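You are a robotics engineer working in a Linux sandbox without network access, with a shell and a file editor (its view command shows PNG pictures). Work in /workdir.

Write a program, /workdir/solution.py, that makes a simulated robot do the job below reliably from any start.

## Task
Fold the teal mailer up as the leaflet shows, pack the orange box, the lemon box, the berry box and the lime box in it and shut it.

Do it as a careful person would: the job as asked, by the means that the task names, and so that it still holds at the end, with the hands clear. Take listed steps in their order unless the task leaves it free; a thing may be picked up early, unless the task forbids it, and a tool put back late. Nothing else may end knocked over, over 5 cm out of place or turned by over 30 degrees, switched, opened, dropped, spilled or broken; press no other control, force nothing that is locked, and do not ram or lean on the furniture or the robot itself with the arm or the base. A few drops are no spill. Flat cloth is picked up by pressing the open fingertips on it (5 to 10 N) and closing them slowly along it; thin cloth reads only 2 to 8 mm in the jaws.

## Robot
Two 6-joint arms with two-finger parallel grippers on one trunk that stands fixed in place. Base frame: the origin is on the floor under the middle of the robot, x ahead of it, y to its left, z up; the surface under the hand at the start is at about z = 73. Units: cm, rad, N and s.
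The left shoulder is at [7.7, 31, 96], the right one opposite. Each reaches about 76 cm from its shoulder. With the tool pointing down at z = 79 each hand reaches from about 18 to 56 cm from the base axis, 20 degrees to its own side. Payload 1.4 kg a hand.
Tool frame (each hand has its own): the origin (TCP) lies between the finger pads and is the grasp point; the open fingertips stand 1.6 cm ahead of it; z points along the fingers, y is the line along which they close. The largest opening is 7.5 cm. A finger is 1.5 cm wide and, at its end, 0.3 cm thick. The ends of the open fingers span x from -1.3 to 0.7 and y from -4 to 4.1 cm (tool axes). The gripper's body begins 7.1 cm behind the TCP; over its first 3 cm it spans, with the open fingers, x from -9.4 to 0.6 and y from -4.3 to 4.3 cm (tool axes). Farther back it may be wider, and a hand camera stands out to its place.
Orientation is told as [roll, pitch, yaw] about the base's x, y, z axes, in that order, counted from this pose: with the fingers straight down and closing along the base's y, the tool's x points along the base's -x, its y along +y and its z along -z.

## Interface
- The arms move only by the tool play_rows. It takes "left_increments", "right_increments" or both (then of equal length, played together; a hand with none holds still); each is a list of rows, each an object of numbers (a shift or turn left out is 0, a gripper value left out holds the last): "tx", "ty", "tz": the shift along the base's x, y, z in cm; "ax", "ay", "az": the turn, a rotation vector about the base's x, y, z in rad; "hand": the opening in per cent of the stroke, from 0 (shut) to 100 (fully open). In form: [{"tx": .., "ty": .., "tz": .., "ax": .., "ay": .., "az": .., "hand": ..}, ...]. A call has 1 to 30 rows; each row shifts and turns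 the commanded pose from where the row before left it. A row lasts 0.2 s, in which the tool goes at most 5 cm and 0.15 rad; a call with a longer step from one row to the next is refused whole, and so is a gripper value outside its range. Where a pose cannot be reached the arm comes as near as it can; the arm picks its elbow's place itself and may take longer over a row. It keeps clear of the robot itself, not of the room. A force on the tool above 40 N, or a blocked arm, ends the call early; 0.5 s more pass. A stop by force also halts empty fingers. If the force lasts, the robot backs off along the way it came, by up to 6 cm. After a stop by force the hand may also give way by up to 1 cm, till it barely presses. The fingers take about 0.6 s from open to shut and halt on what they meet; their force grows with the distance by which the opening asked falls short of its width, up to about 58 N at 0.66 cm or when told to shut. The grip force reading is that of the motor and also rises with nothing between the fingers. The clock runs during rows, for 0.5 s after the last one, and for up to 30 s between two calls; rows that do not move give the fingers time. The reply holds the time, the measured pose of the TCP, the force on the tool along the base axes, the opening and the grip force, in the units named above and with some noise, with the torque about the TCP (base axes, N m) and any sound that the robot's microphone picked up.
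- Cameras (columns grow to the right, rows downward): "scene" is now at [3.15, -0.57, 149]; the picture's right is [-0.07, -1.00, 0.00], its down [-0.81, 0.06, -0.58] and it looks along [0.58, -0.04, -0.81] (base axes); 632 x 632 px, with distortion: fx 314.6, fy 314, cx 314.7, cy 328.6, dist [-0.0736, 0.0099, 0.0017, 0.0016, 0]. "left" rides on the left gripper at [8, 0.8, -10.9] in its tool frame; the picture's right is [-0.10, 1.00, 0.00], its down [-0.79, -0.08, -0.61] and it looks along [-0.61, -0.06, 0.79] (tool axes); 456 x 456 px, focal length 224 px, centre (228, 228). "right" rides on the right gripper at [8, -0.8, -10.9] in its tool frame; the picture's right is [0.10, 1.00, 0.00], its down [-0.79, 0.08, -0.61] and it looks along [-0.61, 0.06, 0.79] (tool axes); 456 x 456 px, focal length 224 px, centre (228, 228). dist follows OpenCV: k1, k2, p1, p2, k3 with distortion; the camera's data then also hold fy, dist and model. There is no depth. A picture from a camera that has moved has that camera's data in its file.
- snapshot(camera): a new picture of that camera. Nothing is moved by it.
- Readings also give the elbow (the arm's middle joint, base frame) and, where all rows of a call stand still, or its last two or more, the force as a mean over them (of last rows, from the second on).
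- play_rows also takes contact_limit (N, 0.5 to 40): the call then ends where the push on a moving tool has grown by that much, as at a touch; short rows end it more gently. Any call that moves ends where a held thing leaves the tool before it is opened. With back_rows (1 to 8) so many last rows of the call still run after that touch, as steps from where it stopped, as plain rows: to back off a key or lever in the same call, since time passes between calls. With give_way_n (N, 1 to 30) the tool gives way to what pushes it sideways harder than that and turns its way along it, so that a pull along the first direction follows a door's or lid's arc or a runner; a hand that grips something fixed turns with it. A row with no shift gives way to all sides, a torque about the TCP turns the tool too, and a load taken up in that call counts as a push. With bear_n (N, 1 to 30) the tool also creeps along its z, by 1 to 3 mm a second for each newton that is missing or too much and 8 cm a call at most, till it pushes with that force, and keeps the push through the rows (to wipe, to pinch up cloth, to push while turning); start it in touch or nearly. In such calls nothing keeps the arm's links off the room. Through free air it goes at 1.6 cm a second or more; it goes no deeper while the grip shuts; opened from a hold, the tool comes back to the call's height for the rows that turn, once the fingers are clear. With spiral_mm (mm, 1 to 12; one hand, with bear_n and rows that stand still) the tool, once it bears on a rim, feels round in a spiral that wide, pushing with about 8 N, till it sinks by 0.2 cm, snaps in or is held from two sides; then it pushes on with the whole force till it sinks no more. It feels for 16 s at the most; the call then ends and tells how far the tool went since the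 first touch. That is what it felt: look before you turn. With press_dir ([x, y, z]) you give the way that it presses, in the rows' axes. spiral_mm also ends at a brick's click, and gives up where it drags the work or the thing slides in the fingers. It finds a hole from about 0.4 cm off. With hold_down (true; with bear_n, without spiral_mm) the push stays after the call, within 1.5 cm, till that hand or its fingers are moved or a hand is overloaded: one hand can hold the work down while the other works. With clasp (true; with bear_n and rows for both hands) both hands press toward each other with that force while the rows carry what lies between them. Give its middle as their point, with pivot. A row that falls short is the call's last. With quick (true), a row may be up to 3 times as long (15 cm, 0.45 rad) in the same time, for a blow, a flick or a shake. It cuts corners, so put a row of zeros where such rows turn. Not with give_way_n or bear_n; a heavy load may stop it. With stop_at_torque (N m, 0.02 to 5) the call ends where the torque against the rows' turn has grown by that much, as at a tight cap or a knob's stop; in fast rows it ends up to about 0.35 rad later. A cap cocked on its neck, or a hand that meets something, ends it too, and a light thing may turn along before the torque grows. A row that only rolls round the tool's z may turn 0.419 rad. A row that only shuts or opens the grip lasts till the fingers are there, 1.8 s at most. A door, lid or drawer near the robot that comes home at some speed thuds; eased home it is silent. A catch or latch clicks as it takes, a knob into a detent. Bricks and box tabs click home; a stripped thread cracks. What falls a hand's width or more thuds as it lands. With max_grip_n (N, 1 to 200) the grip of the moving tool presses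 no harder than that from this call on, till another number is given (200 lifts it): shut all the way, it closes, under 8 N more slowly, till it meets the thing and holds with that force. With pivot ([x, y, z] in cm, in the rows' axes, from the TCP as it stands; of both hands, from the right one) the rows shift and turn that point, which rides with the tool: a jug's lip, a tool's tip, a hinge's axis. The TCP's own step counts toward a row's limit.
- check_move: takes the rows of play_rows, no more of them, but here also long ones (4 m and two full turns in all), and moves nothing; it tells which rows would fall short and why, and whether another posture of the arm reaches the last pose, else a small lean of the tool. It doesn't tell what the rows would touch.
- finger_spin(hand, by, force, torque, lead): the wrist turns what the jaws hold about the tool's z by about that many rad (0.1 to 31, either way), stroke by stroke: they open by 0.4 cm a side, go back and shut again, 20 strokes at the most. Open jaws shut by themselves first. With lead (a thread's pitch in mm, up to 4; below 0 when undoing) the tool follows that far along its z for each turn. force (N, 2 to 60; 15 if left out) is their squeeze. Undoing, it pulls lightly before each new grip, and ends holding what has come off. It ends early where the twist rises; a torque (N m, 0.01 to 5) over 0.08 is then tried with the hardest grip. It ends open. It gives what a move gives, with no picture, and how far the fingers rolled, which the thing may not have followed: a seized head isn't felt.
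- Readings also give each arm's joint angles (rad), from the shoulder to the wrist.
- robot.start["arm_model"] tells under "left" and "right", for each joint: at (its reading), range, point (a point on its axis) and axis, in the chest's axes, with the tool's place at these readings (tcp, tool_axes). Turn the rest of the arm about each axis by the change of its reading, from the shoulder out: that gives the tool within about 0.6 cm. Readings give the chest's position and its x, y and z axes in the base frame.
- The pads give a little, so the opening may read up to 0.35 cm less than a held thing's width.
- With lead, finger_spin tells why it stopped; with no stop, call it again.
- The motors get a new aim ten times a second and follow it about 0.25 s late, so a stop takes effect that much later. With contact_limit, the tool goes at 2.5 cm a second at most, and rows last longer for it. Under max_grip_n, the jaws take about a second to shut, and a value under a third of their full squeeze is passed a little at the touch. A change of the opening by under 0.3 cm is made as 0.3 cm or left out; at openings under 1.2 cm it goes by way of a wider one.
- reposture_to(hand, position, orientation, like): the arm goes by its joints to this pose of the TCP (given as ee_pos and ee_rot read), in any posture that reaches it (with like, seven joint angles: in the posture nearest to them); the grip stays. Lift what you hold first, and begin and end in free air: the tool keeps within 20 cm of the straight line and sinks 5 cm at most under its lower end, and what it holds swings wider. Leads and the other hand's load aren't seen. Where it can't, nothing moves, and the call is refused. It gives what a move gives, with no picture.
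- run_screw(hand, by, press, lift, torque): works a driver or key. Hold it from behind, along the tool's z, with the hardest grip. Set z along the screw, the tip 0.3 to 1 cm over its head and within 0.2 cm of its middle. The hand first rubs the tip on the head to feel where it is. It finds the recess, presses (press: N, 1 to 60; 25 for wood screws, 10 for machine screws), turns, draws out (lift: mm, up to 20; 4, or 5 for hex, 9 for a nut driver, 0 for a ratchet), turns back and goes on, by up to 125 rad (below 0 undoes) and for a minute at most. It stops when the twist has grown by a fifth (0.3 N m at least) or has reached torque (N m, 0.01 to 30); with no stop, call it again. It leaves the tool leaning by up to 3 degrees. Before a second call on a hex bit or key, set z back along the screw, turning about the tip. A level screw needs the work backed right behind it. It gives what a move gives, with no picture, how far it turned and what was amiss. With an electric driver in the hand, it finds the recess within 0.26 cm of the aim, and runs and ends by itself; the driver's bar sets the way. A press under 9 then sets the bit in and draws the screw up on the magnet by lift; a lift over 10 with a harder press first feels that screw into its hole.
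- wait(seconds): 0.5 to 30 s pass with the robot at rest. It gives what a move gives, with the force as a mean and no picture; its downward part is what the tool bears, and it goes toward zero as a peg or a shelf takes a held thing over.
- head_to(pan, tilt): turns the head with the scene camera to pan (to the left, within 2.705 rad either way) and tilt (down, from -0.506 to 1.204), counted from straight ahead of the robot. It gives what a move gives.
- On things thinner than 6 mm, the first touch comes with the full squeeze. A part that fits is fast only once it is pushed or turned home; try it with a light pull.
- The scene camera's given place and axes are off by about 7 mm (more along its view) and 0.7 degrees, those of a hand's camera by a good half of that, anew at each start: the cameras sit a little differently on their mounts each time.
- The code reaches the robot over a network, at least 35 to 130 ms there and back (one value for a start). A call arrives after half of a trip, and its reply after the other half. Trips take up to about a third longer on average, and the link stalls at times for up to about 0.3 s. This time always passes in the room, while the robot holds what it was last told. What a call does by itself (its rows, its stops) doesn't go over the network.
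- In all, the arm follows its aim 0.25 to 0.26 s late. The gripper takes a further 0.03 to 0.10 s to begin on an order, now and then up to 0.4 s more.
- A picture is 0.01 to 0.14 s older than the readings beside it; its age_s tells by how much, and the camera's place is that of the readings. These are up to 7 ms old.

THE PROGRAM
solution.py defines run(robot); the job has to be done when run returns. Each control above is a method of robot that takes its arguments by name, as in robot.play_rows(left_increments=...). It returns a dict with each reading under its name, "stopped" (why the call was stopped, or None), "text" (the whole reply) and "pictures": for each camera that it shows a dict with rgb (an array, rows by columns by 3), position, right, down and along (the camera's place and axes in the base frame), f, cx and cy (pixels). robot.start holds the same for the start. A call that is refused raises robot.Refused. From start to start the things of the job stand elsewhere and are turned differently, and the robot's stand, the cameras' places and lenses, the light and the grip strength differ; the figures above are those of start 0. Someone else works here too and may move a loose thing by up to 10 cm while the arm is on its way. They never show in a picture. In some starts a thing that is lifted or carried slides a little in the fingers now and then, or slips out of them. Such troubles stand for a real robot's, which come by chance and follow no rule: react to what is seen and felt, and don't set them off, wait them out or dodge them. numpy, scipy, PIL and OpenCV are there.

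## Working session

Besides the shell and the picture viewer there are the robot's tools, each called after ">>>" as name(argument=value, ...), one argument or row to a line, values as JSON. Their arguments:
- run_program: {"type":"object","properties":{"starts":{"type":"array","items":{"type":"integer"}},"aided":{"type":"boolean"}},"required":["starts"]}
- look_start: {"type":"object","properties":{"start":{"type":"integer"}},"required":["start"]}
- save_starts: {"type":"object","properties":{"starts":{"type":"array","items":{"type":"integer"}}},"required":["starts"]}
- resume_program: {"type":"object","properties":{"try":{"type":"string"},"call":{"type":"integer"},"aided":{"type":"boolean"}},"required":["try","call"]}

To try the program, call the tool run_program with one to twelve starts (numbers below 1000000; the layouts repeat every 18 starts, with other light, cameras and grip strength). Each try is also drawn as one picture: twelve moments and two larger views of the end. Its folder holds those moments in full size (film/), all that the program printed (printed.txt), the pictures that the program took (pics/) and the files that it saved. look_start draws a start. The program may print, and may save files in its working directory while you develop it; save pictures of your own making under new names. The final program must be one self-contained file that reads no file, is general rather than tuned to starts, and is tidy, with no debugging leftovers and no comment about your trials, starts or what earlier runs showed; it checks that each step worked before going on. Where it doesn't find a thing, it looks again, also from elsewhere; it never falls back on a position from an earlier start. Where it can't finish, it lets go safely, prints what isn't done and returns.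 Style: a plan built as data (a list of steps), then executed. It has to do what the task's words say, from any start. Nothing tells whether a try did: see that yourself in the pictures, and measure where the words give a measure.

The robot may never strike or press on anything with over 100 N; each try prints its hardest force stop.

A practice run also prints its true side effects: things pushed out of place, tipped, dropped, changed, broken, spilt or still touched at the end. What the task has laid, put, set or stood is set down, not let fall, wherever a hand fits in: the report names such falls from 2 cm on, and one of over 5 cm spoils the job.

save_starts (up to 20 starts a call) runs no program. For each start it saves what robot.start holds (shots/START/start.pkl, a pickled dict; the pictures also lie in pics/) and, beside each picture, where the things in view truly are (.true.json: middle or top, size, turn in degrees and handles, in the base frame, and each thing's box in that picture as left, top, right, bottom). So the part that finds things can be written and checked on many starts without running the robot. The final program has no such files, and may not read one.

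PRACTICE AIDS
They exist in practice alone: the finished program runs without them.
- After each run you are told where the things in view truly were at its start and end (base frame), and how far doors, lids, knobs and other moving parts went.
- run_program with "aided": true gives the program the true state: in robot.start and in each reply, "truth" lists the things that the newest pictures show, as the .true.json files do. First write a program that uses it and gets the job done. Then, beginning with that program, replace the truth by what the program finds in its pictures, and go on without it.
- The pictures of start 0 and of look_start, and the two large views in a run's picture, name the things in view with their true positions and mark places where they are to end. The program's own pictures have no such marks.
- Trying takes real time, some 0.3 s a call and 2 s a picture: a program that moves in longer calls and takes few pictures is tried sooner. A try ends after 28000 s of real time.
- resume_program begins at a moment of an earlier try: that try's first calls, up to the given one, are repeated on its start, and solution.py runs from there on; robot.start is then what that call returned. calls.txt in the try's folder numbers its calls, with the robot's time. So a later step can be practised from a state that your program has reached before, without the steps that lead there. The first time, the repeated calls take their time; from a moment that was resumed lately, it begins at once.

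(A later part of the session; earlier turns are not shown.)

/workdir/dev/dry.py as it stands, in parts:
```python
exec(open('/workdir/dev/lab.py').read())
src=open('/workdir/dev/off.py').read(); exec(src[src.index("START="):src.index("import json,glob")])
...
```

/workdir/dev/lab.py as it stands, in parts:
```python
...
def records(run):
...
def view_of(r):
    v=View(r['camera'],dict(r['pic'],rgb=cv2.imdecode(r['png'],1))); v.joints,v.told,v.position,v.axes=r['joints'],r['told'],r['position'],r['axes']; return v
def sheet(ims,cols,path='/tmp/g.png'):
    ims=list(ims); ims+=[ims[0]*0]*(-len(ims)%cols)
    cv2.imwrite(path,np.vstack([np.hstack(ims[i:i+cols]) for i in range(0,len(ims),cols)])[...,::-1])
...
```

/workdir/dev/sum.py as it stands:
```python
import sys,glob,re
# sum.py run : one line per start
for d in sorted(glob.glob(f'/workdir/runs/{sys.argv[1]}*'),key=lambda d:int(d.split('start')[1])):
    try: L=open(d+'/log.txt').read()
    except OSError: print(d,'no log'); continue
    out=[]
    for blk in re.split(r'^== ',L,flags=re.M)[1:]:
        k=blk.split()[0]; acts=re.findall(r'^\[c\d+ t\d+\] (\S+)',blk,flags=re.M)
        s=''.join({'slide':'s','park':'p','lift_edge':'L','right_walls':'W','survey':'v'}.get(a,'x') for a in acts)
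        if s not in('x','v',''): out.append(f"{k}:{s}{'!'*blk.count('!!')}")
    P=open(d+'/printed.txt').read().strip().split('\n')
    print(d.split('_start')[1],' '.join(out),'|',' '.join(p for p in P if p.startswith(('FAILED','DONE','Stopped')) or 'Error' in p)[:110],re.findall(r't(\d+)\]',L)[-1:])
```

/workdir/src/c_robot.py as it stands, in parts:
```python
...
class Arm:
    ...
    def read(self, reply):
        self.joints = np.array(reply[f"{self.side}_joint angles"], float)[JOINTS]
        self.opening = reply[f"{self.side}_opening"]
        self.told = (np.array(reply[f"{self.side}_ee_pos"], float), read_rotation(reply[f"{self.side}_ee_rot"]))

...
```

```bash
cd /workdir; cat dev/rec.py dev/lab.py; cat runs/126_start3/log.txt; cat runs/117_start4/log.txt | head -60; mkdir -p bak; cp -r src bak/src_127
```

```text
import pickle, time, base64
TRUTH={}; BOXT={}; REC=[]
SHORT={'front wall':'front','back wall':'back','lid':'lid','tuck flap':'tuck'}
for _s in SIDES:
    SHORT.update({f'{_s} front ear':f'{_s} front ear',f'{_s} back ear':f'{_s} back ear',f'{_s} outer wall':f'{_s} outer',f'{_s} wall top':f'{_s} rim',f'{_s} inner wall':f'{_s} inner',f'{_s} lid wing':f'{_s} wing'})
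def truth_of(reply):
    v={}
    for t in reply.get('truth') or []:
        if t['name']=='teal mailer': v.update(x=t['centre'][0],y=t['centre'][1],yaw=t['yaw'],tilt=t['tilt'])
        elif t['name'][12:] in SHORT: v[SHORT[t['name'][12:]]]=t['now']
        elif t['name'].endswith(' box'): BOXT[t['name'][:-4]]=(*t['centre'],t['yaw'],t['tilt'])
    return v
def ab(k): return ''.join(w[0] for w in k.split()) if ' ' in k else k
def brief(v): return ' '.join(f'{ab(k)}={x:.{1 if k in "xy" else 0}f}' for k,x in v.items() if abs(x)>=2 or k=='y')
class Counting:
    def __init__(s,robot,n): s.robot,s.n,s.start,s.Refused=robot,n,robot.start,robot.Refused
    def __getattr__(s,k):
        f=getattr(s.robot,k)
        def g(**kw):
            s.n+=1; r=f(**kw); TRUTH.update(truth_of(r)); s.last=r
            if r.get('stopped') and 'left the tool' not in r['stopped']: say('     STOP',s.n,r['text'][r['text'].find('out of reach'):][:170] if 'reach' in r['stopped'] else r['stopped'][:60],*[(r[h+'_ee_pos'],r[h+'_contact_force'],r[h+'_opening']) for h in SIDES if h+'_increments' in kw])
            elif r.get('stopped'): say('     left-tool',s.n,r['stopped'][:30]) if not VERB else say(r['text'])
            if r.get('heard'): say('     heard',s.n,r['heard'])
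            return r
        return g
TAG=['']; SEEN=[]; VERB=0
_look=Rig.look
def look(self,camera):
    v=_look(self,camera); p=self.robot.last['pictures'][camera]
    SEEN.append(list(truth_of(self.robot.last)))
    with open('rec.pkl','ab') as f:
        pickle.dump(dict(tag=TAG[0],n=self.robot.n,camera=camera,pic={k:x for k,x in p.items() if k!='rgb'},png=cv2.imencode('.png',p['rgb'])[1],joints=v.joints,told=v.told,
            position=v.position,axes=v.axes,truth=dict(TRUTH),seen=list(truth_of(self.robot.last)),boxes=dict(BOXT),errors=self.errors,
            tool={h:(a.pose.tip,a.pose.axes,a.opening) for h,a in self.arms.items()}),f)
    return v
Rig.look=look
import pickle,sys,glob,time,json
for _f in sorted(glob.glob('/workdir/src/[a-y]_*.py')): exec(compile(open(_f).read(),_f,'exec'))
def records(run):
    out=[]
    for d in sorted(glob.glob(f'/workdir/runs/{run}*')):
        try: f=open(d+'/rec.pkl','rb')
        except OSError: continue
        while True:
            try: r=pickle.load(f)
            except EOFError: break
            r['run']=d.split('/')[-1]; out.append(r)
    return out
def view_of(r):
    v=View(r['camera'],dict(r['pic'],rgb=cv2.imdecode(r['png'],1))); v.joints,v.told,v.position,v.axes=r['joints'],r['told'],r['position'],r['axes']; return v
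def sheet(ims,cols,path='/tmp/g.png'):
    ims=list(ims); ims+=[ims[0]*0]*(-len(ims)%cols)
    cv2.imwrite(path,np.vstack([np.hstack(ims[i:i+cols]) for i in range(0,len(ims),cols)])[...,::-1])
def overlay(v,m,sc=1):
    im=cv2.resize(v.rgb,None,fx=sc,fy=sc,interpolation=cv2.INTER_CUBIC)
    for O in m.outlines().values():
        D=np.vstack([np.linspace(a,b,8) for a,b in zip(O,np.roll(O,-1,0))])
        if ((D-v.position)@v.axes[:,2]).min()>1: cv2.polylines(im,[np.round(((v.project(D)+.5)*sc-.5)*16).astype(np.int32)],True,(255,0,0),1,cv2.LINE_AA,4)
    return im
def ab(k): return ''.join(w[0] for w in k.split()) if ' ' in k else k
def sees(run):
    for d in sorted(glob.glob(f'/workdir/runs/{run}*')):
        R={r['n']:r for r in records(d.split('/')[-1]) if r['run']==d.split('/')[-1]}
        try: f=open(d+'/see.pkl','rb')
        except OSError: continue
        while True:
            try: s=pickle.load(f)
            except EOFError: break
            s['recs']=[R[n] for n in range(s['n']-2,s['n']+1)]; s['fresh']={k for r in s['recs'] for k in r['seen']}; s['run']=d.split('/')[-1]
            yield s
def errs(m,s,lim=3):
    return ' '.join(f'{ab(k)}{wrap(m[k]-x):+.{2 if k in ("x","y") else 1 if k=="yaw" else 0}f}' for k,x in (s['truth'] or {}).items() if k in s['fresh'] and abs(wrap(m[k]-x))>(0.1 if k in 'xy' else 0.6 if k=='yaw' else lim))
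def state(m): return ' '.join(f'{ab(k)}={x:.0f}' for k,x in m.values.items() if abs(x)>=3 and k not in PLACE)
def crops(views,m,size=400):
    out=[]
    for v in views:
        im=overlay(v,m,3) if m else cv2.resize(v.rgb,None,fx=3,fy=3,interpolation=cv2.INTER_CUBIC)
        P=np.vstack(list((m or M0).outlines().values())); p=v.project(P); c=(p.min(0)+p.max(0))/2*3; h=np.ptp(p,axis=0).max()*1.5+30
        im=cv2.resize(cv2.getRectSubPix(im,(int(2*h),)*2,tuple(c)),(size,size),interpolation=cv2.INTER_AREA)
        out.append(im if v.camera=='scene' else im[::-1,::-1])
    return out
== 13 c406
[c406 t809] latch_side right
   427 r 7.4,0.5,0.4 e0.1,-0.2,-0.1 o2.6 F2,-5,6 x=42.3 y=2.6 yaw=-89 ro=90 rr=102 ri=56
   429 r 7.3,0.6,1.1 e-0.1,-0.1,-0.2 o2.6 F-2,1,0 x=42.3 y=2.6 yaw=-89 ro=90 rr=101 ri=56
   431 r 7.2,0.7,1.4 e-0.1,-0.1,0.1 o2.6 F-2,2,0 x=42.3 y=2.6 yaw=-89 ro=89 rr=100 ri=54
   433 r 7.1,0.6,1.3 e-0.2,-0.2,0.0 o2.6 F3,-2,1 x=42.3 y=2.6 yaw=-89 ro=89 rr=100 ri=54
   435 r 7.3,0.7,1.3 e-0.0,-0.1,0.0 o2.6 F2,-3,1 x=42.3 y=2.6 yaw=-89 ro=89 rr=100 ri=54
   437 r 8.3,0.9,1.6 e0.2,0.2,0.3 o0.6 F-2,0,-1 x=42.3 y=2.6 yaw=-89 ro=90 rr=72 ri=108
   439 r 8.3,0.9,1.6 e0.2,0.1,0.3 o0.6 F-1,1,1 x=42.3 y=2.6 yaw=-89 ro=90 rr=73 ri=107
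     STOP 440 stopped in row 7 (right hand): the arm was blocked; the comm ([42.13, -4.95, 75.44], [0.5, 0.7, 1.4], 0.62)
     heard 440 click
   442 l -3.7,-0.1,0.0 e-0.4,-0.5,-0.4 o0.0 F-2,-3,18 x=42.4 y=2.6 yaw=-89 ro=90 rr=92 ri=89
   444 r 8.4,0.3,2.8 e0.3,-0.4,-0.6 o1.6 F1,0,-1 x=42.4 y=2.6 yaw=-89 ro=89 rr=90 ri=89
   446 r 8.4,-4.2,8.0 e0.3,-0.6,-0.9 o2.5 F-1,1,-0 x=42.4 y=2.6 yaw=-89 ro=89 rr=90 ri=89
   448 l -5.6,-4.7,7.2 e-0.4,-0.6,-0.0 o0.0 F0,1,-1 x=42.4 y=2.6 yaw=-89 ro=89 rr=90 ri=89
   450 l -19.6,-3.7,15.9 e-0.4,-0.3,-0.4 o7.5 F1,-2,-2 x=42.4 y=2.6 yaw=-89 ro=89 rr=90 ri=89
   452 r 20.1,-4.7,15.8 e0.3,-0.5,-0.6 o7.5 F-0,-1,-3 x=42.4 y=2.6 yaw=-89 ro=89 rr=90 ri=89
     -> front=93 back=90 lid=-2 tuck=2 lfe=94 lbe=82 lw=-2 rfe=87 rbe=94 ro=86 rr=89 ri=89 x=42.5 y=2.3 yaw=-88 ERR lfe+6
== 14 c455
[c455 t869] lift_edge left inner
  o7.50 z-0.33 a0  o6.84 z-0.34 a0  o6.34 z-0.73 a9  o6.25 z-0.52 a16  o5.17 z-0.47 a22  o7.46 z0.00 a14     -> lfe=84 lbe=79 lr=8 li=8 rfe=90 rbe=90 ro=90 y=1.8 ERR lfe-4 lr+7 li-6
[c471 t898] latch_side left
   473 r 5.8,-4.8,5.6 e0.5,-0.9,-1.2 o0.0 F2,-0,1 x=42.4 y=2.1 yaw=-89 ro=89 rr=90 ri=89
   476 r 5.8,-4.5,5.1 e-2.6,2.1,3.6 o0.0 F3,-4,10 x=50.1 y=6.7 yaw=-93 ro=90 rr=90 ri=89
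   478 r 5.9,-4.6,4.9 e-2.6,2.1,3.4 o0.0 F3,-5,17 x=50.1 y=6.8 yaw=-93 ro=90 rr=90 ri=89
   480 r 5.9,-4.6,4.8 e-2.5,2.2,3.4 o0.0 F3,-5,19 x=50.2 y=6.8 yaw=-93 ro=90 rr=90 ri=89
   482 r 5.9,-4.6,4.8 e-2.5,2.2,3.4 o0.0 F2,-5,16 x=50.2 y=6.8 yaw=-93 ro=90 rr=90 ri=89
     STOP 483 stopped in row 5 (right hand): the arm was blocked (hand on  ([44.83, 1.85, 80.02], [-1.2, -1.7, 2.5], 0.0)
     !! c483 a move was cut short: stopped in row 5 (right hand): the arm 
   488 r 24.6,-12.1,16.4 e0.0,0.1,0.1 o7.5 F0,-1,-2 x=51.6 y=6.8 yaw=-92 rr=90 li=14
     -> front=90 lfe=86 lo=0 lr=9 li=9 x=51.7 y=6.6 yaw=-92 ERR lr+8 li-4
[c491 t918] slide upright
     -> front=92 rw=3 x=41.5 y=2.0 yaw=-90 ERR lr+8 li-4
[c501 t939] latch_side left
   503 r 5.2,-4.0,6.4 e0.1,-0.1,-0.4 o0.0 F1,-2,1 x=41.4 y=2.2 yaw=-90 ro=89 rr=90 ri=89
   506 r 3.1,0.7,1.5 e-0.2,0.2,0.1 o0.0 F1,-3,0 x=41.4 y=2.2 yaw=-90 ro=89 rr=90 ri=89
   508 r 3.3,0.5,1.3 e0.0,-0.0,-0.1 o0.0 F-2,1,1 x=41.4 y=2.2 yaw=-90 ro=89 rr=90 ri=89
   510 r 3.4,0.3,1.2 e0.1,-0.2,-0.2 o0.0 F-1,1,0 x=41.4 y=2.2 yaw=-90 ro=89 rr=90 ri=89
   512 r 3.4,0.5,1.3 e0.1,-0.1,-0.1 o0.0 F1,-1,-1 x=41.4 y=2.2 yaw=-90 ro=89 rr=90 ri=89
   514 r 3.7,0.1,0.1 e0.3,-0.4,-0.4 o0.0 F1,-3,18 x=41.5 y=2.3 yaw=-90 ro=89 rr=90 ri=89
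   530 l -7.2,0.7,0.3 e0.1,-0.0,-0.2 o2.4 F-1,-2,3 x=41.5 y=2.3 yaw=-90 ro=89 rr=90 ri=89 lo=90 lr=102 li=58
   532 l -7.1,0.9,1.2 e0.2,0.1,0.1 o2.5 F1,0,-3 x=41.5 y=2.3 yaw=-90 ro=89 rr=90 ri=89 lo=90 lr=101 li=55
   534 l -7.0,0.8,1.4 e0.2,0.0,0.2 o2.4 F1,2,-1 x=41.5 y=2.3 yaw=-90 ro=89 rr=90 ri=89 lo=89 lr=101 li=54
   536 l -7.0,0.8,1.4 e0.2,0.1,0.2 o2.4 F0,-2,2 x=41.5 y=2.3 yaw=-90 ro=89 rr=90 ri=89 lo=89 lr=101 li=54
   538 l -7.2,0.9,1.3 e0.1,0.1,0.1 o2.4 F-1,-1,1 x=41.5 y=2.3 yaw=-90 ro=89 rr=90 ri=89 lo=89 lr=101 li=55
   540 l -8.0,0.9,1.4 e0.0,0.1,0.2 o0.6 F1,-1,-2 x=41.5 y=2.3 yaw=-90 ro=89 rr=90 ri=89 lo=90 lr=73 li=108
   542 l -8.1,0.9,1.4 e-0.0,0.1,0.2 o0.6 F2,0,0 x=41.5 y=2.3 yaw=-90 ro=89 rr=90 ri=89 lo=90 lr=73 li=107
     STOP 543 stopped in row 7 (left hand): the arm was blocked; the comma ([41.2, 10.67, 74.45], [0.2, -0.5, -0.4], 0.62)
     heard 543 click
   545 r 3.7,-0.1,-0.0 e0.2,-0.3,-0.5 o0.0 F3,-4,22 x=41.7 y=2.4 yaw=-90 ro=89 rr=90 ri=89 lo=90 lr=96 li=84
   547 l -8.4,0.1,3.0 e-0.5,-0.5,-0.4 o1.6 F-1,-1,-2 x=41.7 y=2.4 yaw=-90 ro=89 rr=90 ri=89 lo=90 lr=95 li=84
   549 l -8.3,-4.4,8.4 e-0.4,-0.6,-0.4 o2.5 F1,2,-1 x=41.7 y=2.4 yaw=-90 ro=89 rr=90 ri=89 lo=90 lr=95 li=84
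   551 r 5.8,-4.7,6.6 e0.4,-0.6,-0.6 o0.0 F-2,2,-2 x=41.6 y=2.4 yaw=-90 ro=89 rr=90 ri=89 lo=90 lr=95 li=84
   553 r 20.2,-3.3,15.7 e0.5,-0.3,-0.6 o7.5 F-0,-1,-3 x=41.6 y=2.4 yaw=-90 lo=90 lr=95 li=84
   555 l -19.8,-3.3,15.9 e-0.4,-0.4,-0.4 o7.5 F1,1,-0 x=41.6 y=2.4 yaw=-90 ro=89 rr=90 ri=89 lo=90 lr=95 li=84
     -> lid=-0 lfe=94 lbe=93 lo=85 lr=87 li=87 ERR lfe+4 lo-5 lr-8
   560 l -39.2,-15.0,25.7 e-0.3,-0.5,-0.3 o7.5 F1,-1,-2 r 43.5,-15.2,25.4 e0.4,-0.5,-0.6 o7.5 F0,1,0 x=41.6 y=2.4 yaw=-90 lo=90 lr=95 li=84
== 0 c0
[c0 t0] survey
cal [(207, 0.09), (136, 0.17), (166, 0.23), (204, 0.1), (122, 0.19), (180, 0.14)] -0.1 [1.  0.2 0. ]
== 1 c16
[c16 t31] park
     !! c27 the berry box is not in the jaws 
[c32 t74] park
[c49 t104] slide first
     -> lfe=-2 x=43.6 y=4.9 yaw=-124 ERR y+0.3
[c59 t120] slide first
     -> lfe=0 lbe=1 rfe=-1 x=41.8 y=2.1 yaw=-88 ERR y+0.4
== 2 c72
[c72 t140] survey
cal [(205, 0.08), (136, 0.23), (165, 0.23), (205, 0.18), (125, 0.25), (178, 0.22), (252, 0.1), (148, 0.22), (208, 0.25), (268, 0.13), (144, 0.24), (210, 0.16), (267, 0.23)] 0.6 [0.7 0.1 0. ]
== 3 c90
== 4 c90
[c90 t176] lift_edge front
  o7.49 z-0.44 a0  o6.53 z-0.42 a0  o6.46 z-0.48 a14  o4.51 z-0.85 a0  o7.46 z0.30 a0     -> front=0 lbe=3 lr=2 li=2 rbe=3 x=41.3 y=1.7 ERR 
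[c105 t210] lift_edge front
  o7.46 z-0.46 a0  o6.46 z-0.49 a0  o6.43 z-0.49 a15  o4.58 z-0.77 a2  o7.49 z0.11 a2     -> front=1 lbe=1 lr=0 li=0 rbe=1 ERR 
[c121 t234] lift_edge front
  o7.49 z-0.43 a2  o6.27 z-0.43 a3  o5.92 z-0.45 a16  o5.63 z-0.49 a29  o5.09 z-0.59 a35  o7.49 z0.33 a15     -> front=14 lr=2 li=2 rbe=3 ERR 
== 5 c139
[c139 t265] slide flat
     -> lfe=2 lr=0 li=0 x=35.5 y=1.8 yaw=-87 ERR 
[c152 t286] lift_edge right wing
  o7.49 z-0.35 a0  o6.56 z-0.33 a0  o6.50 z-0.52 a14  o6.14 z-0.45 a30  o5.50 z-0.51 a42  o7.49 z0.20 a21     -> tuck=-2 rbe=2 rw=24 ERR 
== 6 c170
[c170 t318] raise_back
     -> back=84 lid=1 tuck=1 lbe=3 rbe=-2 rw=19 yaw=-84 ERR 
== 7 c201
== 8 c201
[c201 t392] slide upright
     -> front=19 back=79 lfe=-1 lbe=1 rbe=2 x=41.4 y=1.6 yaw=-89 ERR 
== 9 c213
[c213 t412] crease_front
     -> front=85 rfe=4 rbe=-2 ERR rfe+5
== 10 c235
[c235 t458] crease_ears right
     -> front=79 back=74 lid=-1 lbe=-2 rfe=90 rbe=85 ERR 
== 11 c264
[c264 t538] crease_ears left
     -> front=78 back=74 lfe=92 lbe=86 ERR 
== 12 c293
[c293 t620] flatten_wing
     -> back=84 rfe=93 rw=-2 ERR 
== 13 c315
[c315 t658] lift_edge right inner
  o7.46 z-0.46 a0  o6.56 z-0.55 a1  o6.50 z-0.58 a8  o6.21 z-0.52 a14  o5.82 z-0.57 a27  o7.49 z0.34 a12     -> rfe=91 rr=7 ri=7 ERR rr+6 ri-5
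[c333 t691] right_walls
     -> front=85 back=85 lfe=94 lw=-3 ERR rr+6 ri-5
[c363 t742] latch_side right
     heard 390 click
     -> front=94 back=90 lid=-3 tuck=4 lbe=82 lw=-0 rbe=88 ro=87 rr=59 ri=59 ERR rr-31 ri-31
[c397 t808] right_walls
     -> front=94 back=94 lfe=86 lbe=84 rbe=86 rr=61 ri=61 rw=0 ERR lfe-5 rr-28 ri-29
[c424 t857] latch_side right
     -> front=92 lw=-2 ro=86 rr=88 ri=88 ERR 
== 14 c453
[c453 t914] lift_edge left inner
```

View /workdir/start0/pics/000_scene.png

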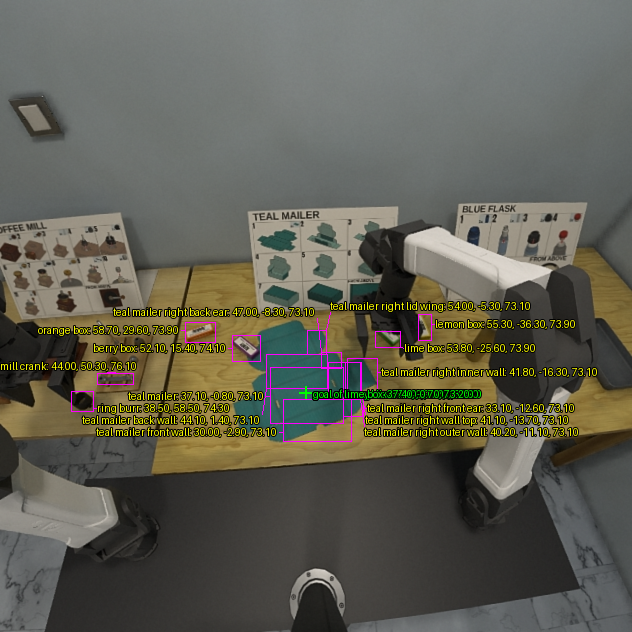

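```bash
cd /workdir; grep -l "pack " runs/*/log.txt | tail -20; cat runs/097_start6/log.txt | cut -c1-200; tail -32 runs/117_start4/log.txt | cut -c1-220; cat runs/117_start4/printed.txt | cut -c1-200
```

```text
runs/092_start0/log.txt
runs/097_start6/log.txt
== 0 c0
[c0 t0] survey
cal [(247, 0.09), (201, 0.17), (164, 0.18), (168, 0.13), (172, 0.16), (176, 0.18)] -0.6 [-0.5  0.1  0. ]
== 1 c16
[c16 t31] park
[c34 t67] park
[c53 t96] park
[c72 t123] slide first
     -> rw=-3 x=34.1 y=-1.6 yaw=-129 ERR 
[c85 t142] slide first
     -> tuck=2 lbe=1 lw=3 rw=-1 x=34.8 y=4.4 yaw=-130 ERR 
[c96 t157] slide first
     -> lbe=-1 lw=0 rr=-2 ri=-2 x=32.1 y=-1.8 yaw=-88 ERR 
== 2 c109
[c109 t175] survey
cal [(247, 0.09), (199, 0.26), (163, 0.28), (171, 0.3), (169, 0.25), (176, 0.24), (264, 0.11), (207, 0.24), (183, 0.26), (191, 0.34), (272, 0.3), (214, 0.23), (173, 0.17), (204, 0.26), (270, 0.18)] 0.
== 3 c131
== 4 c131
[c131 t219] lift_edge front
  o7.44 z-0.32 a0     STOP 139 stopped in row 6 (right hand): the force on the tool passed  ([25.65, -4.61, 75.19], [-0.8, 0.1, 2.3], 6.24)
     !! c139 a move was cut short: stopped in row 6 (right hand): the for 
     -> front=1 tuck=0 rfe=1 rbe=2 rr=-0 ri=-0 ERR 
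[c146 t246] lift_edge front
  o7.52 z-0.26 a1  o6.48 z-0.28 a1  o6.24 z-0.40 a14  o3.92 z-0.82 a0  o7.48 z0.05 a0     -> front=-1 rfe=4 ERR 
[c162 t270] lift_edge front
  o7.44 z-0.27 a0  o6.48 z-0.26 a0  o6.44 z-0.41 a14  o5.36 z-0.60 a4  o3.92 z-1.01 a4  o7.52 z0.05 a4     -> front=4 x=31.7 ERR 
[c179 t295] lift_edge front
  o7.52 z-0.24 a4  o6.64 z-0.28 a5  o6.56 z-0.37 a19  o6.24 z-0.40 a31  o4.08 z-0.86 a13  o7.52 z-0.02 a13     -> front=10 lfe=3 rr=1 ri=1 x=32.2 ERR 
[c194 t319] lift_edge front
  o7.52 z-0.28 a13  o6.80 z-0.24 a13  o6.44 z-0.33 a25  o5.84 z-0.33 a37  o5.28 z-0.53 a44  o7.52 z0.24 a23     -> front=24 lfe=1 rbe=5 ERR rbe+4
== 5 c212
[c212 t348] lift_edge right wing
  o7.48 z-0.50 a0  o6.52 z-0.51 a0  o6.44 z-0.71 a14  o4.56 z-0.88 a6  o7.52 z-0.44 a6     -> rw=9 ERR rbe+4
[c225 t370] lift_edge right wing
  o7.52 z-0.42 a6  o6.52 z-0.42 a7  o6.24 z-0.59 a19  o5.88 z-0.60 a30  o5.20 z-0.67 a41  o7.52 z0.44 a20     -> front=20 lfe=3 rbe=1 rw=23 ERR 
== 6 c243
[c243 t400] raise_back
     -> back=85 lid=-1 lbe=-3 rw=24 ERR 
== 7 c277
== 8 c277
[c277 t472] slide upright
     -> back=78 tuck=-1 lbe=-0 rbe=3 rw=22 x=41.7 y=-1.3 yaw=-89 ERR 
== 9 c287
[c287 t488] crease_front
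     -> front=92 rfe=-2 ERR lfe+10 rfe+4
== 10 c307
[c307 t530] crease_ears right
     -> front=79 back=75 lfe=-6 rfe=90 rbe=88 ERR 
== 11 c334
[c334 t602] crease_ears left
     -> front=82 back=75 lid=-2 tuck=4 lfe=91 lbe=93 ERR lfe+5
== 12 c361
[c361 t674] flatten_wing
     -> back=86 tuck=2 lw=-2 rfe=94 rbe=92 rw=-3 ERR lfe+4 rfe+5 rbe+6
== 13 c381
[c381 t707] lift_edge right inner
  o7.48 z-0.40 a0  o6.88 z-0.41 a0  o6.80 z-0.66 a8  o6.52 z-0.49 a16     !! c393 a move was cut short: stopped in row 4 (right hand): the hel 
     -> back=83 rbe=90 rr=6 ri=6 rw=-1 x=41.2 y=-0.7 ERR lfe+4 lbe+5 rr+5
[c400 t736] lift_edge right inner
  o7.48 z-0.43 a9  o6.64 z-0.41 a9  o6.60 z-0.61 a18  o6.28 z-0.48 a28  o5.92 z-0.54 a34  o7.52 z-0.02 a16     -> lid=-3 tuck=3 lbe=89 rfe=91 rbe=86 rr=10 ri=10 ERR lfe+4 rr+8 ri-7
[c418 t766] latch_side right
     heard 441 click
     -> front=94 back=90 lfe=92 rfe=89 rbe=84 ro=89 rr=89 ri=89 rw=-3 ERR lfe+6
== 14 c448
[c448 t819] lift_edge left inner
  o7.48 z-0.50 a0  o6.84 z-0.48 a0  o6.56 z-0.55 a9  o6.48 z-0.57 a15     !! c460 a move was cut short: stopped in row 4 (left hand): the held 
     -> front=90 back=91 lfe=89 lbe=83 lr=2 li=3 rbe=90 rw=-1 y=-1.2 yaw=-85 ERR 
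[c467 t848] lift_edge left inner
  o7.48 z-0.54 a3  o6.48 z-0.47 a4  o6.44 z-0.60 a12  o6.12 z-0.55 a19  o5.28 z-0.68 a22  o7.48 z-0.02 a9     -> front=92 lfe=81 lbe=89 lr=5 li=5 y=-1.6 ERR lfe-6 li-4
[c484 t878] lift_edge left inner
  o7.48 z-0.43 a9  o6.80 z-0.46 a9  o6.72 z-0.62 a17  o6.16 z-0.56 a27  o5.48 z-0.68 a33  o7.48 z0.21 a15     -> lfe=79 lbe=87 lr=7 li=7 lw=-3 rw=-2 ERR lfe-8 lr+6 li-8
[c500 t906] latch_side left
     heard 523 click
     -> front=90 lid=-1 lfe=91 lbe=92 lo=84 lr=87 li=87 lw=-1 ERR lo-6 lr-7
== 15 c530
[c530 t958] pack orange
     -> lid=0 lbe=90 lo=90 lr=90 li=90 lw=1 rw=2 ERR 
== 16 c557
[c557 t995] pack lemon
     -> lw=-1 rw=0 ERR 
== 17 c583
[c583 t1034] slide upright
     -> x=41.3 y=-1.0 yaw=-90 ERR 
[c598 t1056] pack berry
     -> x=41.7 ERR 
== 18 c625
[c625 t1091] pack lime
     ->  ERR 
== 19 c653
[c653 t1128] crease_wings
     -> lid=2 lw=67 rw=57 ERR lw+4 rw-5
== 20 c672
[c672 t1172] crease_tuck
     -> lid=-9 tuck=62 lw=65 x=42.2 ERR 
== 21 c694
[c694 t1219] lower_lid
     -> lid=16 tuck=57 lw=67 rw=22 x=37.7 y=-4.2 yaw=-76 ERR tuck-5 rw-45 yaw-1.8
[c714 t1257] slide upright
     -> lid=13 tuck=61 lw=61 rw=52 x=43.0 y=-1.7 yaw=-100 ERR tuck-4 rw-15
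[c729 t1281] slide upright
     -> lid=11 rw=65 x=43.2 y=-0.3 yaw=-92 ERR tuck-4
[c741 t1300] slide upright
     -> tuck=59 rw=60 x=43.2 y=-1.1 yaw=-92 ERR tuck-5 rw-7
[c757 t1322] slide upright
     -> tuck=61 x=43.2 y=-1.1 yaw=-91 ERR rw-6
[c773 t1344] slide upright
     -> tuck=62 lw=57 rw=70 x=43.0 y=-1.3 yaw=-90 ERR lw-7
[c785 t1363] slide upright
     -> lw=59 x=43.2 y=-1.2 yaw=-90 ERR lw-4 rw+4
[c799 t1384] slide upright
     -> lw=61 rw=68 x=43.2 y=-1.0 yaw=-91 ERR 
[c815 t1406] slide upright
     -> lw=59 x=43.2 y=-1.2 yaw=-90 ERR lw-5
[c831 t1428] slide upright
     -> lw=61 rw=62 x=43.2 y=-1.2 yaw=-91 ERR rw-4
[c847 t1451] slide upright
     -> x=43.2 y=-1.2 yaw=-91 ERR rw-5
[c863 t1473] slide upright
     -> tuck=65 x=43.5 y=-1.0 yaw=-92 ERR rw-4
[c879 t1495] slide upright
     -> tuck=62 lw=60 rw=70 x=43.5 y=-1.2 yaw=-91 ERR 
[c895 t1518] slide upright
     -> x=43.2 y=-1.3 yaw=-91 ERR lw-4
[c911 t1539] slide upright
     -> x=43.4 y=-1.2 yaw=-91 ERR lw-4 rw+5
FAILED 21 could not slide the mailer to its place
     heard 390 click
     -> front=94 back=90 lid=-3 tuck=4 lbe=82 lw=-0 rbe=88 ro=87 rr=59 ri=59 ERR rr-31 ri-31
[c397 t808] right_walls
     -> front=94 back=94 lfe=86 lbe=84 rbe=86 rr=61 ri=61 rw=0 ERR lfe-5 rr-28 ri-29
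[c424 t857] latch_side right
     -> front=92 lw=-2 ro=86 rr=88 ri=88 ERR 
== 14 c453
[c453 t914] lift_edge left inner
  o7.49 z-0.53 a0  o6.53 z-0.53 a1  o4.10 z-0.80 a-0  o7.49 z0.11 a-0     -> front=94 lr=-1 li=-0 rfe=90 rbe=90 ro=90 rr=90 ri=90 ERR lfe-5
[c468 t940] lift_edge left inner
  o7.49 z-0.47 a-0  o6.78 z-0.55 a-0  o6.72 z-0.66 a8  o6.34 z-0.44 a16  o5.34 z-0.52 a23  o7.49 z-0.07 a11     -> lr=3 li=4 y=0.3 ERR lfe-6 lr+5 li-7
[c484 t972] lift_edge left inner
  o7.49 z-0.53 a11  o6.66 z-0.53 a11  o6.56 z-0.94 a22  o6.27 z-0.66 a33  o5.31 z-0.54 a37  o7.49 z-0.03 a18     -> lbe=83 lr=8 li=8 ERR lfe-7 lr+7 li-10
[c502 t1004] latch_side left
     -> front=86 back=92 lid=-2 tuck=-1 lo=50 lr=56 li=56 ERR lfe-5 lbe-5 lr+25 li-23
[c540 t1073] park
     !! c540 there is no room for the boxes 
[c544 t1087] park
     !! c544 there is no room for the boxes 
[c547 t1096] park
     !! c547 there is no room for the boxes 
[c550 t1104] park
     !! c550 there is no room for the boxes 
[c553 t1113] park
     !! c553 there is no room for the boxes 
[c556 t1121] park
     !! c556 there is no room for the boxes 
[c559 t1130] park
     !! c559 there is no room for the boxes 
[c562 t1138] park
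     !! c562 there is no room for the boxes 
FAILED 14 could not move the boxes aside
move the boxes aside: the berry box is not in the jaws
move the boxes aside: there is no room for the boxes
move the boxes aside: there is no room for the boxes
move the boxes aside: there is no room for the boxes
move the boxes aside: there is no room for the boxes
move the boxes aside: there is no room for the boxes
move the boxes aside: there is no room for the boxes
move the boxes aside: there is no room for the boxes
move the boxes aside: there is no room for the boxes
FAILED 14 could not move the boxes aside
c 565 cpu 223 {'survey': 2, 'park': 10, 'slide first': 2, 'lift_edge front': 3, 'right_walls': 2, 'latch_side right': 2, 'lift_edge left inner': 3}
```

```bash
cd /workdir; cat > /tmp/a.py <<'E'
exec(open('/workdir/dev/lab.py').read())
R=[r for r in records('097_start6') if r['tag'].startswith('pack') and r['camera']!='scene']
for r in R: print(r['n'],r['tag'],r['camera'],r['tool'][r['camera']][0].round(1),r['tool'][r['camera']][2])
ims=[]
for r in R:
    if abs(r['tool'][r['camera']][0][2]-89)>2.5:
        im=cv2.resize(view_of(r).rgb,(330,330)); cv2.putText(im,str(r['n']),(3,14),0,.5,(255,0,0),1); ims.append(im)
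sheet(ims,4)
E
python3 /tmp/a.py
```

```text
532 pack orange left [38.  26.6 80.1] 7.52
542 pack orange left [40.7  2.2 80.9] 3.12
551 pack orange left [39.6  2.9 81.6] 3.68
554 pack orange left [38.4 18.5 89.1] 7.52
555 pack orange right [ 39.  -20.5  89.6] 7.52
560 pack lemon right [ 34.9 -34.8  79.8] 7.52
567 pack lemon right [41.7 -5.9 80.8] 3.12
577 pack lemon right [40.7 -6.5 81.6] 3.72
580 pack lemon left [38.6 18.6 89.1] 7.52
581 pack lemon right [ 38.4 -20.5  89.1] 7.52
600 pack berry left [39.6 33.6 79.7] 7.52
610 pack berry left [40.6 -0.1 80.5] 3.12
619 pack berry left [39.8  1.1 82.6] 3.72
622 pack berry left [38.5 18.3 89. ] 7.52
623 pack berry right [ 39.  -20.6  89.6] 7.44
627 pack lime right [ 45.7 -36.   79.9] 7.44
637 pack lime right [41.  -2.7 80.6] 3.12
647 pack lime right [40.3 -2.6 82.4] 3.72
650 pack lime left [38.5 18.4 88.6] 7.52
651 pack lime right [ 38.5 -20.5  89.1] 7.52
```

View /tmp/g.png

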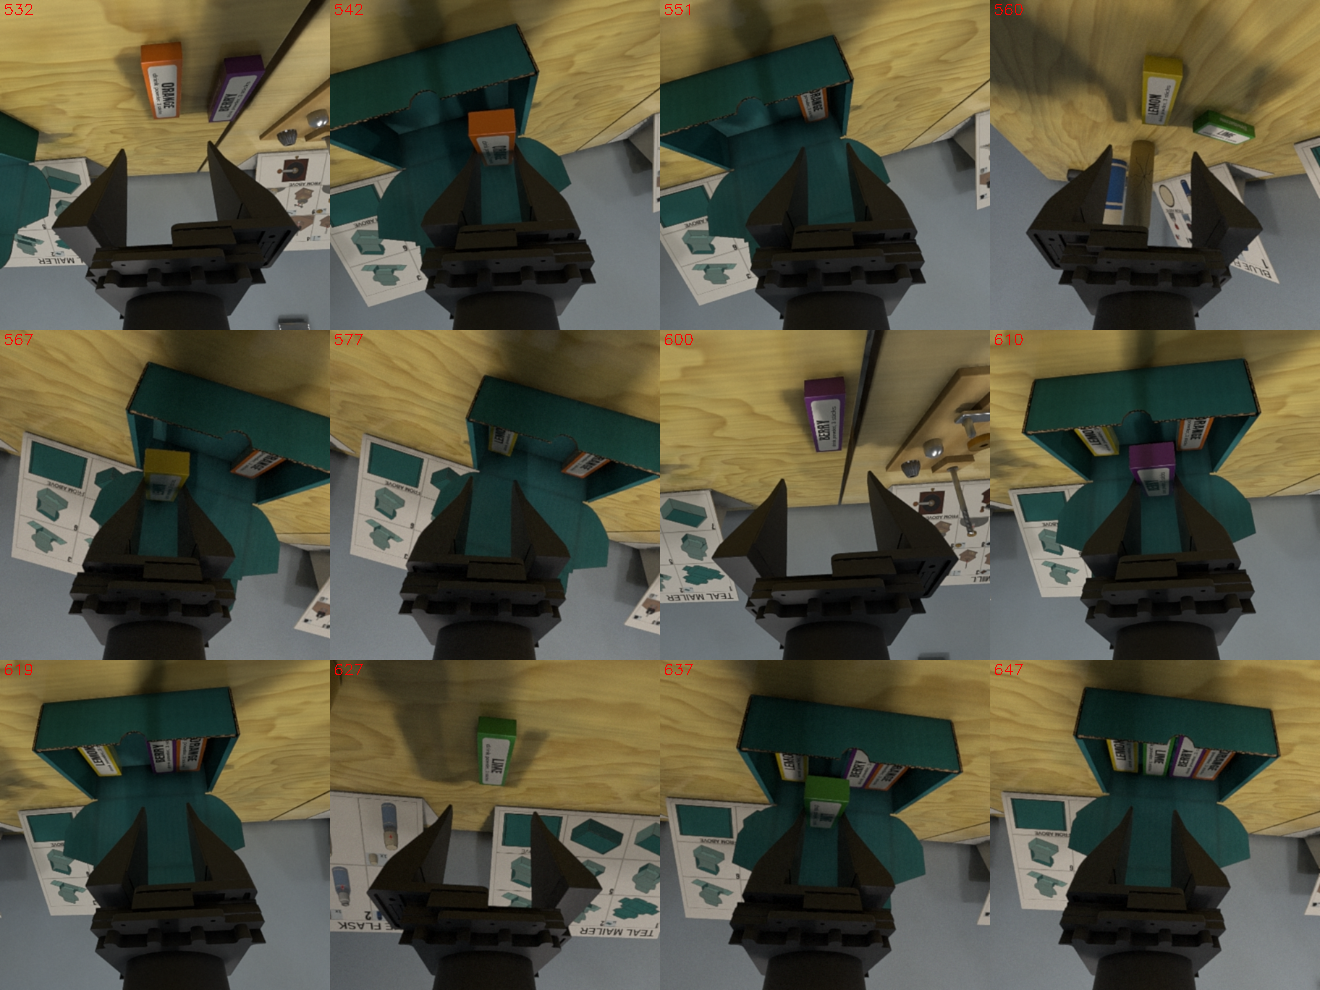

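```bash
cd /workdir; python3 dev/sum.py 117; for s in 1 2 3 10 12; do echo "--- $s"; grep -B1 -E "STOP|!!" runs/117_start$s/log.txt | grep -v '^--' | cut -c1-230 | head -24; done; cat runs/117_start4/calls.txt | sed -n 16,33p | cut -c1-150
```

```text
1 1:ppppss 4:LL 5:sLL 6:xx 8:s 10:xsx 13:LLLWxssssssssWx!! 14:sLLxxsxx!!! | FAILED 14 could not roll the left side over and latch it ['1614']
2 1:pppsss 4:LL 5:L 8:s 13:LWxWxsWxsWx!!! | FAILED 13 could not roll the right side over and latch it ['1091']
3 1:pps 4:LL 5:sL 8:s 9:xxsx! 13:LWxsWxWxssWx!!! | FAILED 13 could not roll the right side over and latch it ['1176']
4 1:ppss! 4:LLL 5:sL 8:s 13:LWxWx 14:LLLxpppppppp!!!!!!!! | FAILED 14 could not move the boxes aside ['1138']
10 1:ppssssss 4:LL 5:LL 8:s 9:xxx!! 13:LLWxsWxWxssWx!!! | FAILED 13 could not roll the right side over and latch it ['1315']
12 1:ppppppps! 4:LL 5:L 8:s 9:xsx 10:xsx 13:LLWxWxssssssssssssWxsWx!!! | FAILED 13 could not roll the right side over and latch it ['1582']
--- 1
[c485 t1010] latch_side right
     STOP 515 stopped in row 8 (right hand): the arm was blocked; the comm ([39.27, -9.87, 75.24], [0.3, 0.1, 1.4], 0.62)
     !! c515 a move was cut short: stopped in row 8 (right hand): the arm 
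     heard 674 click
     !! c674 a pose was out of reach out of reach, approached as far as the arm can: row 4 (row 4: the arm would meet the robot's body; short by 1.5 cm and 0.052 rad)
     STOP 675 stopped in row 1 (right hand): the force on the tool passed  ([39.2, 2.86, 74.53], [0.4, 0.0, 0.0], 2.0) ([36.24, -9.15, 74.86], [-0.7, -1.8, 2.6], 2.67)
[c766 t1468] latch_side left
     STOP 793 stopped in row 2 (left hand): the force on the tool passed i ([39.12, 8.87, 74.82], [1.1, 0.1, -1.9], 1.18)
     !! c793 a move was cut short: stopped in row 2 (left hand): the forc 
[c814 t1549] latch_side left
     STOP 846 stopped in row 2 (left hand): the force on the tool passed i ([39.02, 8.8, 74.65], [0.7, -1.8, -0.1], 2.27)
     !! c846 a move was cut short: stopped in row 2 (left hand): the forc 
[c853 t1614] latch_side left
     STOP 882 stopped in row 2 (left hand): the force on the tool passed i ([38.41, 8.41, 74.73], [0.9, -2.3, -0.6], 1.36)
     !! c882 a move was cut short: stopped in row 2 (left hand): the forc 
--- 2
[c416 t864] latch_side right
     STOP 430 stopped in row 8 (right hand): the force on the tool passed  ([39.12, -6.64, 74.61], [-1.1, 0.5, 2.7], 0.62)
     !! c430 a move was cut short: stopped in row 8 (right hand): the for 
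[c477 t977] latch_side right
     STOP 495 stopped in row 8 (right hand): the arm was blocked; the comm ([39.23, -4.69, 77.26], [0.5, 0.9, 0.1], 4.58)
     !! c495 a move was cut short: stopped in row 8 (right hand): the arm 
[c543 t1091] latch_side right
     STOP 564 stopped in row 5 (right hand): the force on the tool passed  ([37.04, -6.38, 77.16], [0.7, 0.5, 0.5], 0.36)
     !! c564 a move was cut short: stopped in row 5 (right hand): the for out of reach, approached as far as the arm can: row 4 (row 4: the arm would meet the robot's body; short by 1.7 cm and 0.052 rad)
--- 3
[c191 t374] crease_front
     STOP 200 stopped in row 4 (right hand): the force on the tool passed  ([31.16, -2.76, 76.09], [-1.4, -1.3, 2.9], 3.95)
     !! c200 a move was cut short: stopped in row 4 (right hand): the for 
[c356 t739] right_walls
     STOP 381 stopped in row 3 (left hand): the force on the tool passed i ([36.93, -6.92, 87.27], [0.2, 0.9, 1.5], 7.5)
     !! c381 a move was cut short: stopped in row 3 (left hand): the forc 
[c466 t935] latch_side right
     STOP 482 stopped in row 8 (right hand): the arm was blocked; the comm ([41.75, -3.28, 76.61], [-0.1, -0.2, 1.0], 4.94)
     !! c482 a move was cut short: stopped in row 8 (right hand): the arm 
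[c549 t1096] slide upright
     !! c550 a pose was out of reach out of reach, approached as far as the arm can: row 3 (row 3: joint 4 at its end (1 is at the shoulder); short by 2.5 cm and 0.087 rad)
--- 10
[c267 t518] crease_front
     STOP 276 stopped in row 4 (right hand): the force on the tool passed  ([32.34, -10.67, 75.45], [0.4, -0.2, -0.3], 4.01)
     !! c276 a move was cut short: stopped in row 4 (right hand): the for 
[c283 t541] crease_front
     STOP 292 stopped in row 4 (right hand): the force on the tool passed  ([31.74, -10.94, 75.41], [-1.0, -0.9, 1.5], 4.01)
     !! c292 a move was cut short: stopped in row 4 (right hand): the for 
[c544 t1071] latch_side right
     STOP 567 stopped in row 8 (right hand): the arm was blocked; the comm ([40.07, -12.38, 75.85], [-0.4, 1.0, 1.1], 4.25)
     !! c567 a move was cut short: stopped in row 8 (right hand): the arm 
[c634 t1243] slide upright
     !! c635 a pose was out of reach out of reach, approached as far as the arm can: row 3 (row 3: joint 4 at its end (1 is at the shoulder); short by 1.1 cm and 0.035 rad)
[c655 t1274] right_walls
     STOP 673 stopped in row 3 (right hand): the force on the tool passed  ([33.04, -10.56, 79.14], [-0.8, 0.3, 2.4], 0.96)
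     !! c673 a move was cut short: stopped in row 3 (right hand): the for 
--- 12
[c86 t155] park
     !! c97 the lemon box is not in the jaws 
[c430 t892] lift_edge right inner
  o7.51 z-0.19 a0  o6.66 z-0.23 a-0  o6.60 z-0.69 a8  o6.29 z-0.39 a16     !! c442 a move was cut short: stopped in row 4 (right hand): the hel 
[c780 t1468] latch_side right
     !! c798 a pose was out of reach out of reach, approached as far as the arm can: row 4 (row 4: the arm would meet the robot's body; short by 0.9 cm and 0.035 rad)
[c848 t1582] latch_side right
     STOP 867 stopped in row 3 (right hand): the arm was blocked; the comm ([39.36, -9.05, 75.39], [1.7, 0.0, 0.3], 4.79)
     !! c867 a move was cut short: stopped in row 3 (right hand): the arm 
16 31.1 s snapshot
17 53.5 s play_rows
18 53.5 s snapshot
19 54.7 s play_rows
20 55.5 s play_rows
21 56.3 s play_rows
22 57.1 s play_rows
23 58.2 s play_rows
24 59.0 s play_rows
25 59.8 s play_rows
26 60.6 s play_rows
27 66.8 s play_rows
28 69.4 s play_rows
29 70.2 s reposture_to
30 71.0 s reposture_to
31 74.4 s play_rows
32 74.4 s snapshot
33 82.4 s play_rows
```

```bash
cd /workdir; cat > /tmp/a.py <<'E'
exec(open('/workdir/dev/lab.py').read())
for run in ('117_start4','117_start12','117_start2','117_start3','117_start10'):
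    last={}; print(run)
    for r in records(run):
        if r['run']!=run: continue
        for k,b in r['boxes'].items():
            if k not in last or np.hypot(b[0]-last[k][0],b[1]-last[k][1])>1: print('  ',r['n'],r['tag'],k,np.round(b,1)); last[k]=b
E
python3 /tmp/a.py; grep -iE "someone|moved|side eff|pushed" runs/117_start4/*.txt runs/117_start12/*.txt | cut -c1-300 | head; ls runs/117_start4 | head -30
```

```text
117_start4
   3 survey orange [55.4 28.7 73.9 22.   0. ]
   3 survey berry [  67.8   20.    73.9 -137.     0. ]
   3 survey lime [  64.4  -16.7   74.  -178.     2. ]
   3 survey lemon [ 58.5 -27.   73.9  -8.    0. ]
   32 park berry [  74.1   24.2   73.9 -137.     0. ]
   49 park lime [  36.4  -27.3   73.9 -180.     0. ]
117_start12
   3 survey orange [ 33.1  23.4  74.1 -13.    0. ]
   3 survey lemon [  41.   -21.9   73.9 -172.     0. ]
   3 survey berry [52.9 13.2 74.1 14.   3. ]
   3 survey lime [ 37.4 -30.5  73.9  88.    0. ]
   34 park orange [36.8 29.7 73.9 -1.   0. ]
   54 park lemon [ 47.  -28.4  73.9 180.    0. ]
   102 park lemon [ 47.2 -34.4  73.9 179.    0. ]
   120 park berry [47.3 26.6 73.9 -2.   0. ]
   138 park lime [ 36.9 -28.7  73.9 179.    0. ]
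117_start2
   3 survey orange [ 40.6  33.1  74.1 -78.    0. ]
   3 survey lemon [  56.2  -17.9   73.9 -141.     0. ]
   3 survey berry [ 54.1  40.4  73.9 -19.    0. ]
   3 survey lime [ 45.2 -16.   73.9  -7.    0. ]
   30 park orange [55.6 30.1 73.9  1.   0. ]
   45 park lemon [ 36.7 -25.9  73.9 179.    0. ]
   65 park lime [ 46.8 -25.8  73.9  -1.    0. ]
117_start3
   3 survey orange [ 56.4  30.6  73.9 -11.    0. ]
   3 survey lemon [  47.3  -26.7   73.9 -168.     0. ]
   3 survey berry [ 69.2  22.3  73.9 143.    0. ]
   3 survey lime [ 60.8 -21.5  73.9 -82.    0. ]
   32 park berry [  38.5   30.1   73.9 -179.     0. ]
   51 park lime [ 39.3 -31.5  73.9   1.    0. ]
117_start10
   3 survey orange [  62.1   13.2   73.9 -167.     0. ]
   3 survey lemon [ 56.5 -44.8  73.9 177.    0. ]
   3 survey berry [67.2 22.1 73.9  8.   0. ]
   3 survey lime [ 53.9 -30.7  73.9 -55.    0. ]
   35 park orange [ 37.5  24.1  73.9 179.    0. ]
   53 park lime [ 38.7 -32.7  73.9   0.    0. ]
calls.txt
ck0.pkl
ck1.pkl
ck10.pkl
ck11.pkl
ck12.pkl
ck13.pkl
ck14.pkl
ck2.pkl
ck3.pkl
ck4.pkl
ck5.pkl
ck6.pkl
ck7.pkl
ck8.pkl
ck9.pkl
film
film.png
log.txt
pics
printed.txt
rec.pkl
see.pkl
solution.py
```

```bash
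cd /workdir; cat > /tmp/a.py <<'E'
exec(open('/workdir/dev/lab.py').read())
ims=[]
for run,N in (('117_start4',(16,18,32)),('117_start12',(85,88,102))):
    for r in records(run):
        if r['run']==run and r['n'] in N:
            print(run,r['n'],r['camera'],{k:np.round(b,1).tolist() for k,b in r['boxes'].items() if k in('berry','lemon')})
            v=view_of(r); im=v.rgb if r['camera']!='scene' else v.rgb[130:480,140:490]
            im=cv2.resize(im,(400,400)); cv2.putText(im,str(r['n']),(3,14),0,.5,(255,0,0),1); ims.append(im)
sheet(ims,3)
E
python3 /tmp/a.py; sed -n 1,16p runs/117_start12/log.txt | cut -c1-150
```

```text
117_start4 16 scene {'berry': [67.8, 20.0, 73.9, -137.0, 0.0], 'lemon': [58.5, -27.0, 73.9, -8.0, 0.0]}
117_start4 18 left {'berry': [67.8, 20.0, 73.9, -137.0, 0.0], 'lemon': [58.5, -27.0, 73.9, -8.0, 0.0]}
117_start4 32 scene {'berry': [74.1, 24.2, 73.9, -137.0, 0.0], 'lemon': [58.5, -27.0, 73.9, -8.0, 0.0]}
117_start12 88 right {'lemon': [46.9, -28.6, 73.9, 179.0, 0.0], 'berry': [52.9, 13.2, 74.1, 14.0, 3.0]}
117_start12 102 scene {'lemon': [47.2, -34.4, 73.9, 179.0, 0.0], 'berry': [52.9, 13.2, 74.1, 14.0, 3.0]}
== 0 c0
[c0 t0] survey
cal [(223, 0.08), (169, 0.22), (165, 0.13), (158, 0.23), (129, 0.12), (137, 0.23)] 0.1 [0.6 0.2 0. ]
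== 1 c16
[c16 t31] park
[c34 t69] park
[c54 t100] park
[c69 t126] park
[c86 t155] park
     !! c97 the lemon box is not in the jaws 
[c102 t183] park
[c120 t214] park
[c138 t248] slide first
     -> tuck=5 rfe=2 rw=3 x=35.3 y=-0.2 yaw=-93 ERR 
== 2 c151
[c151 t266] survey
```

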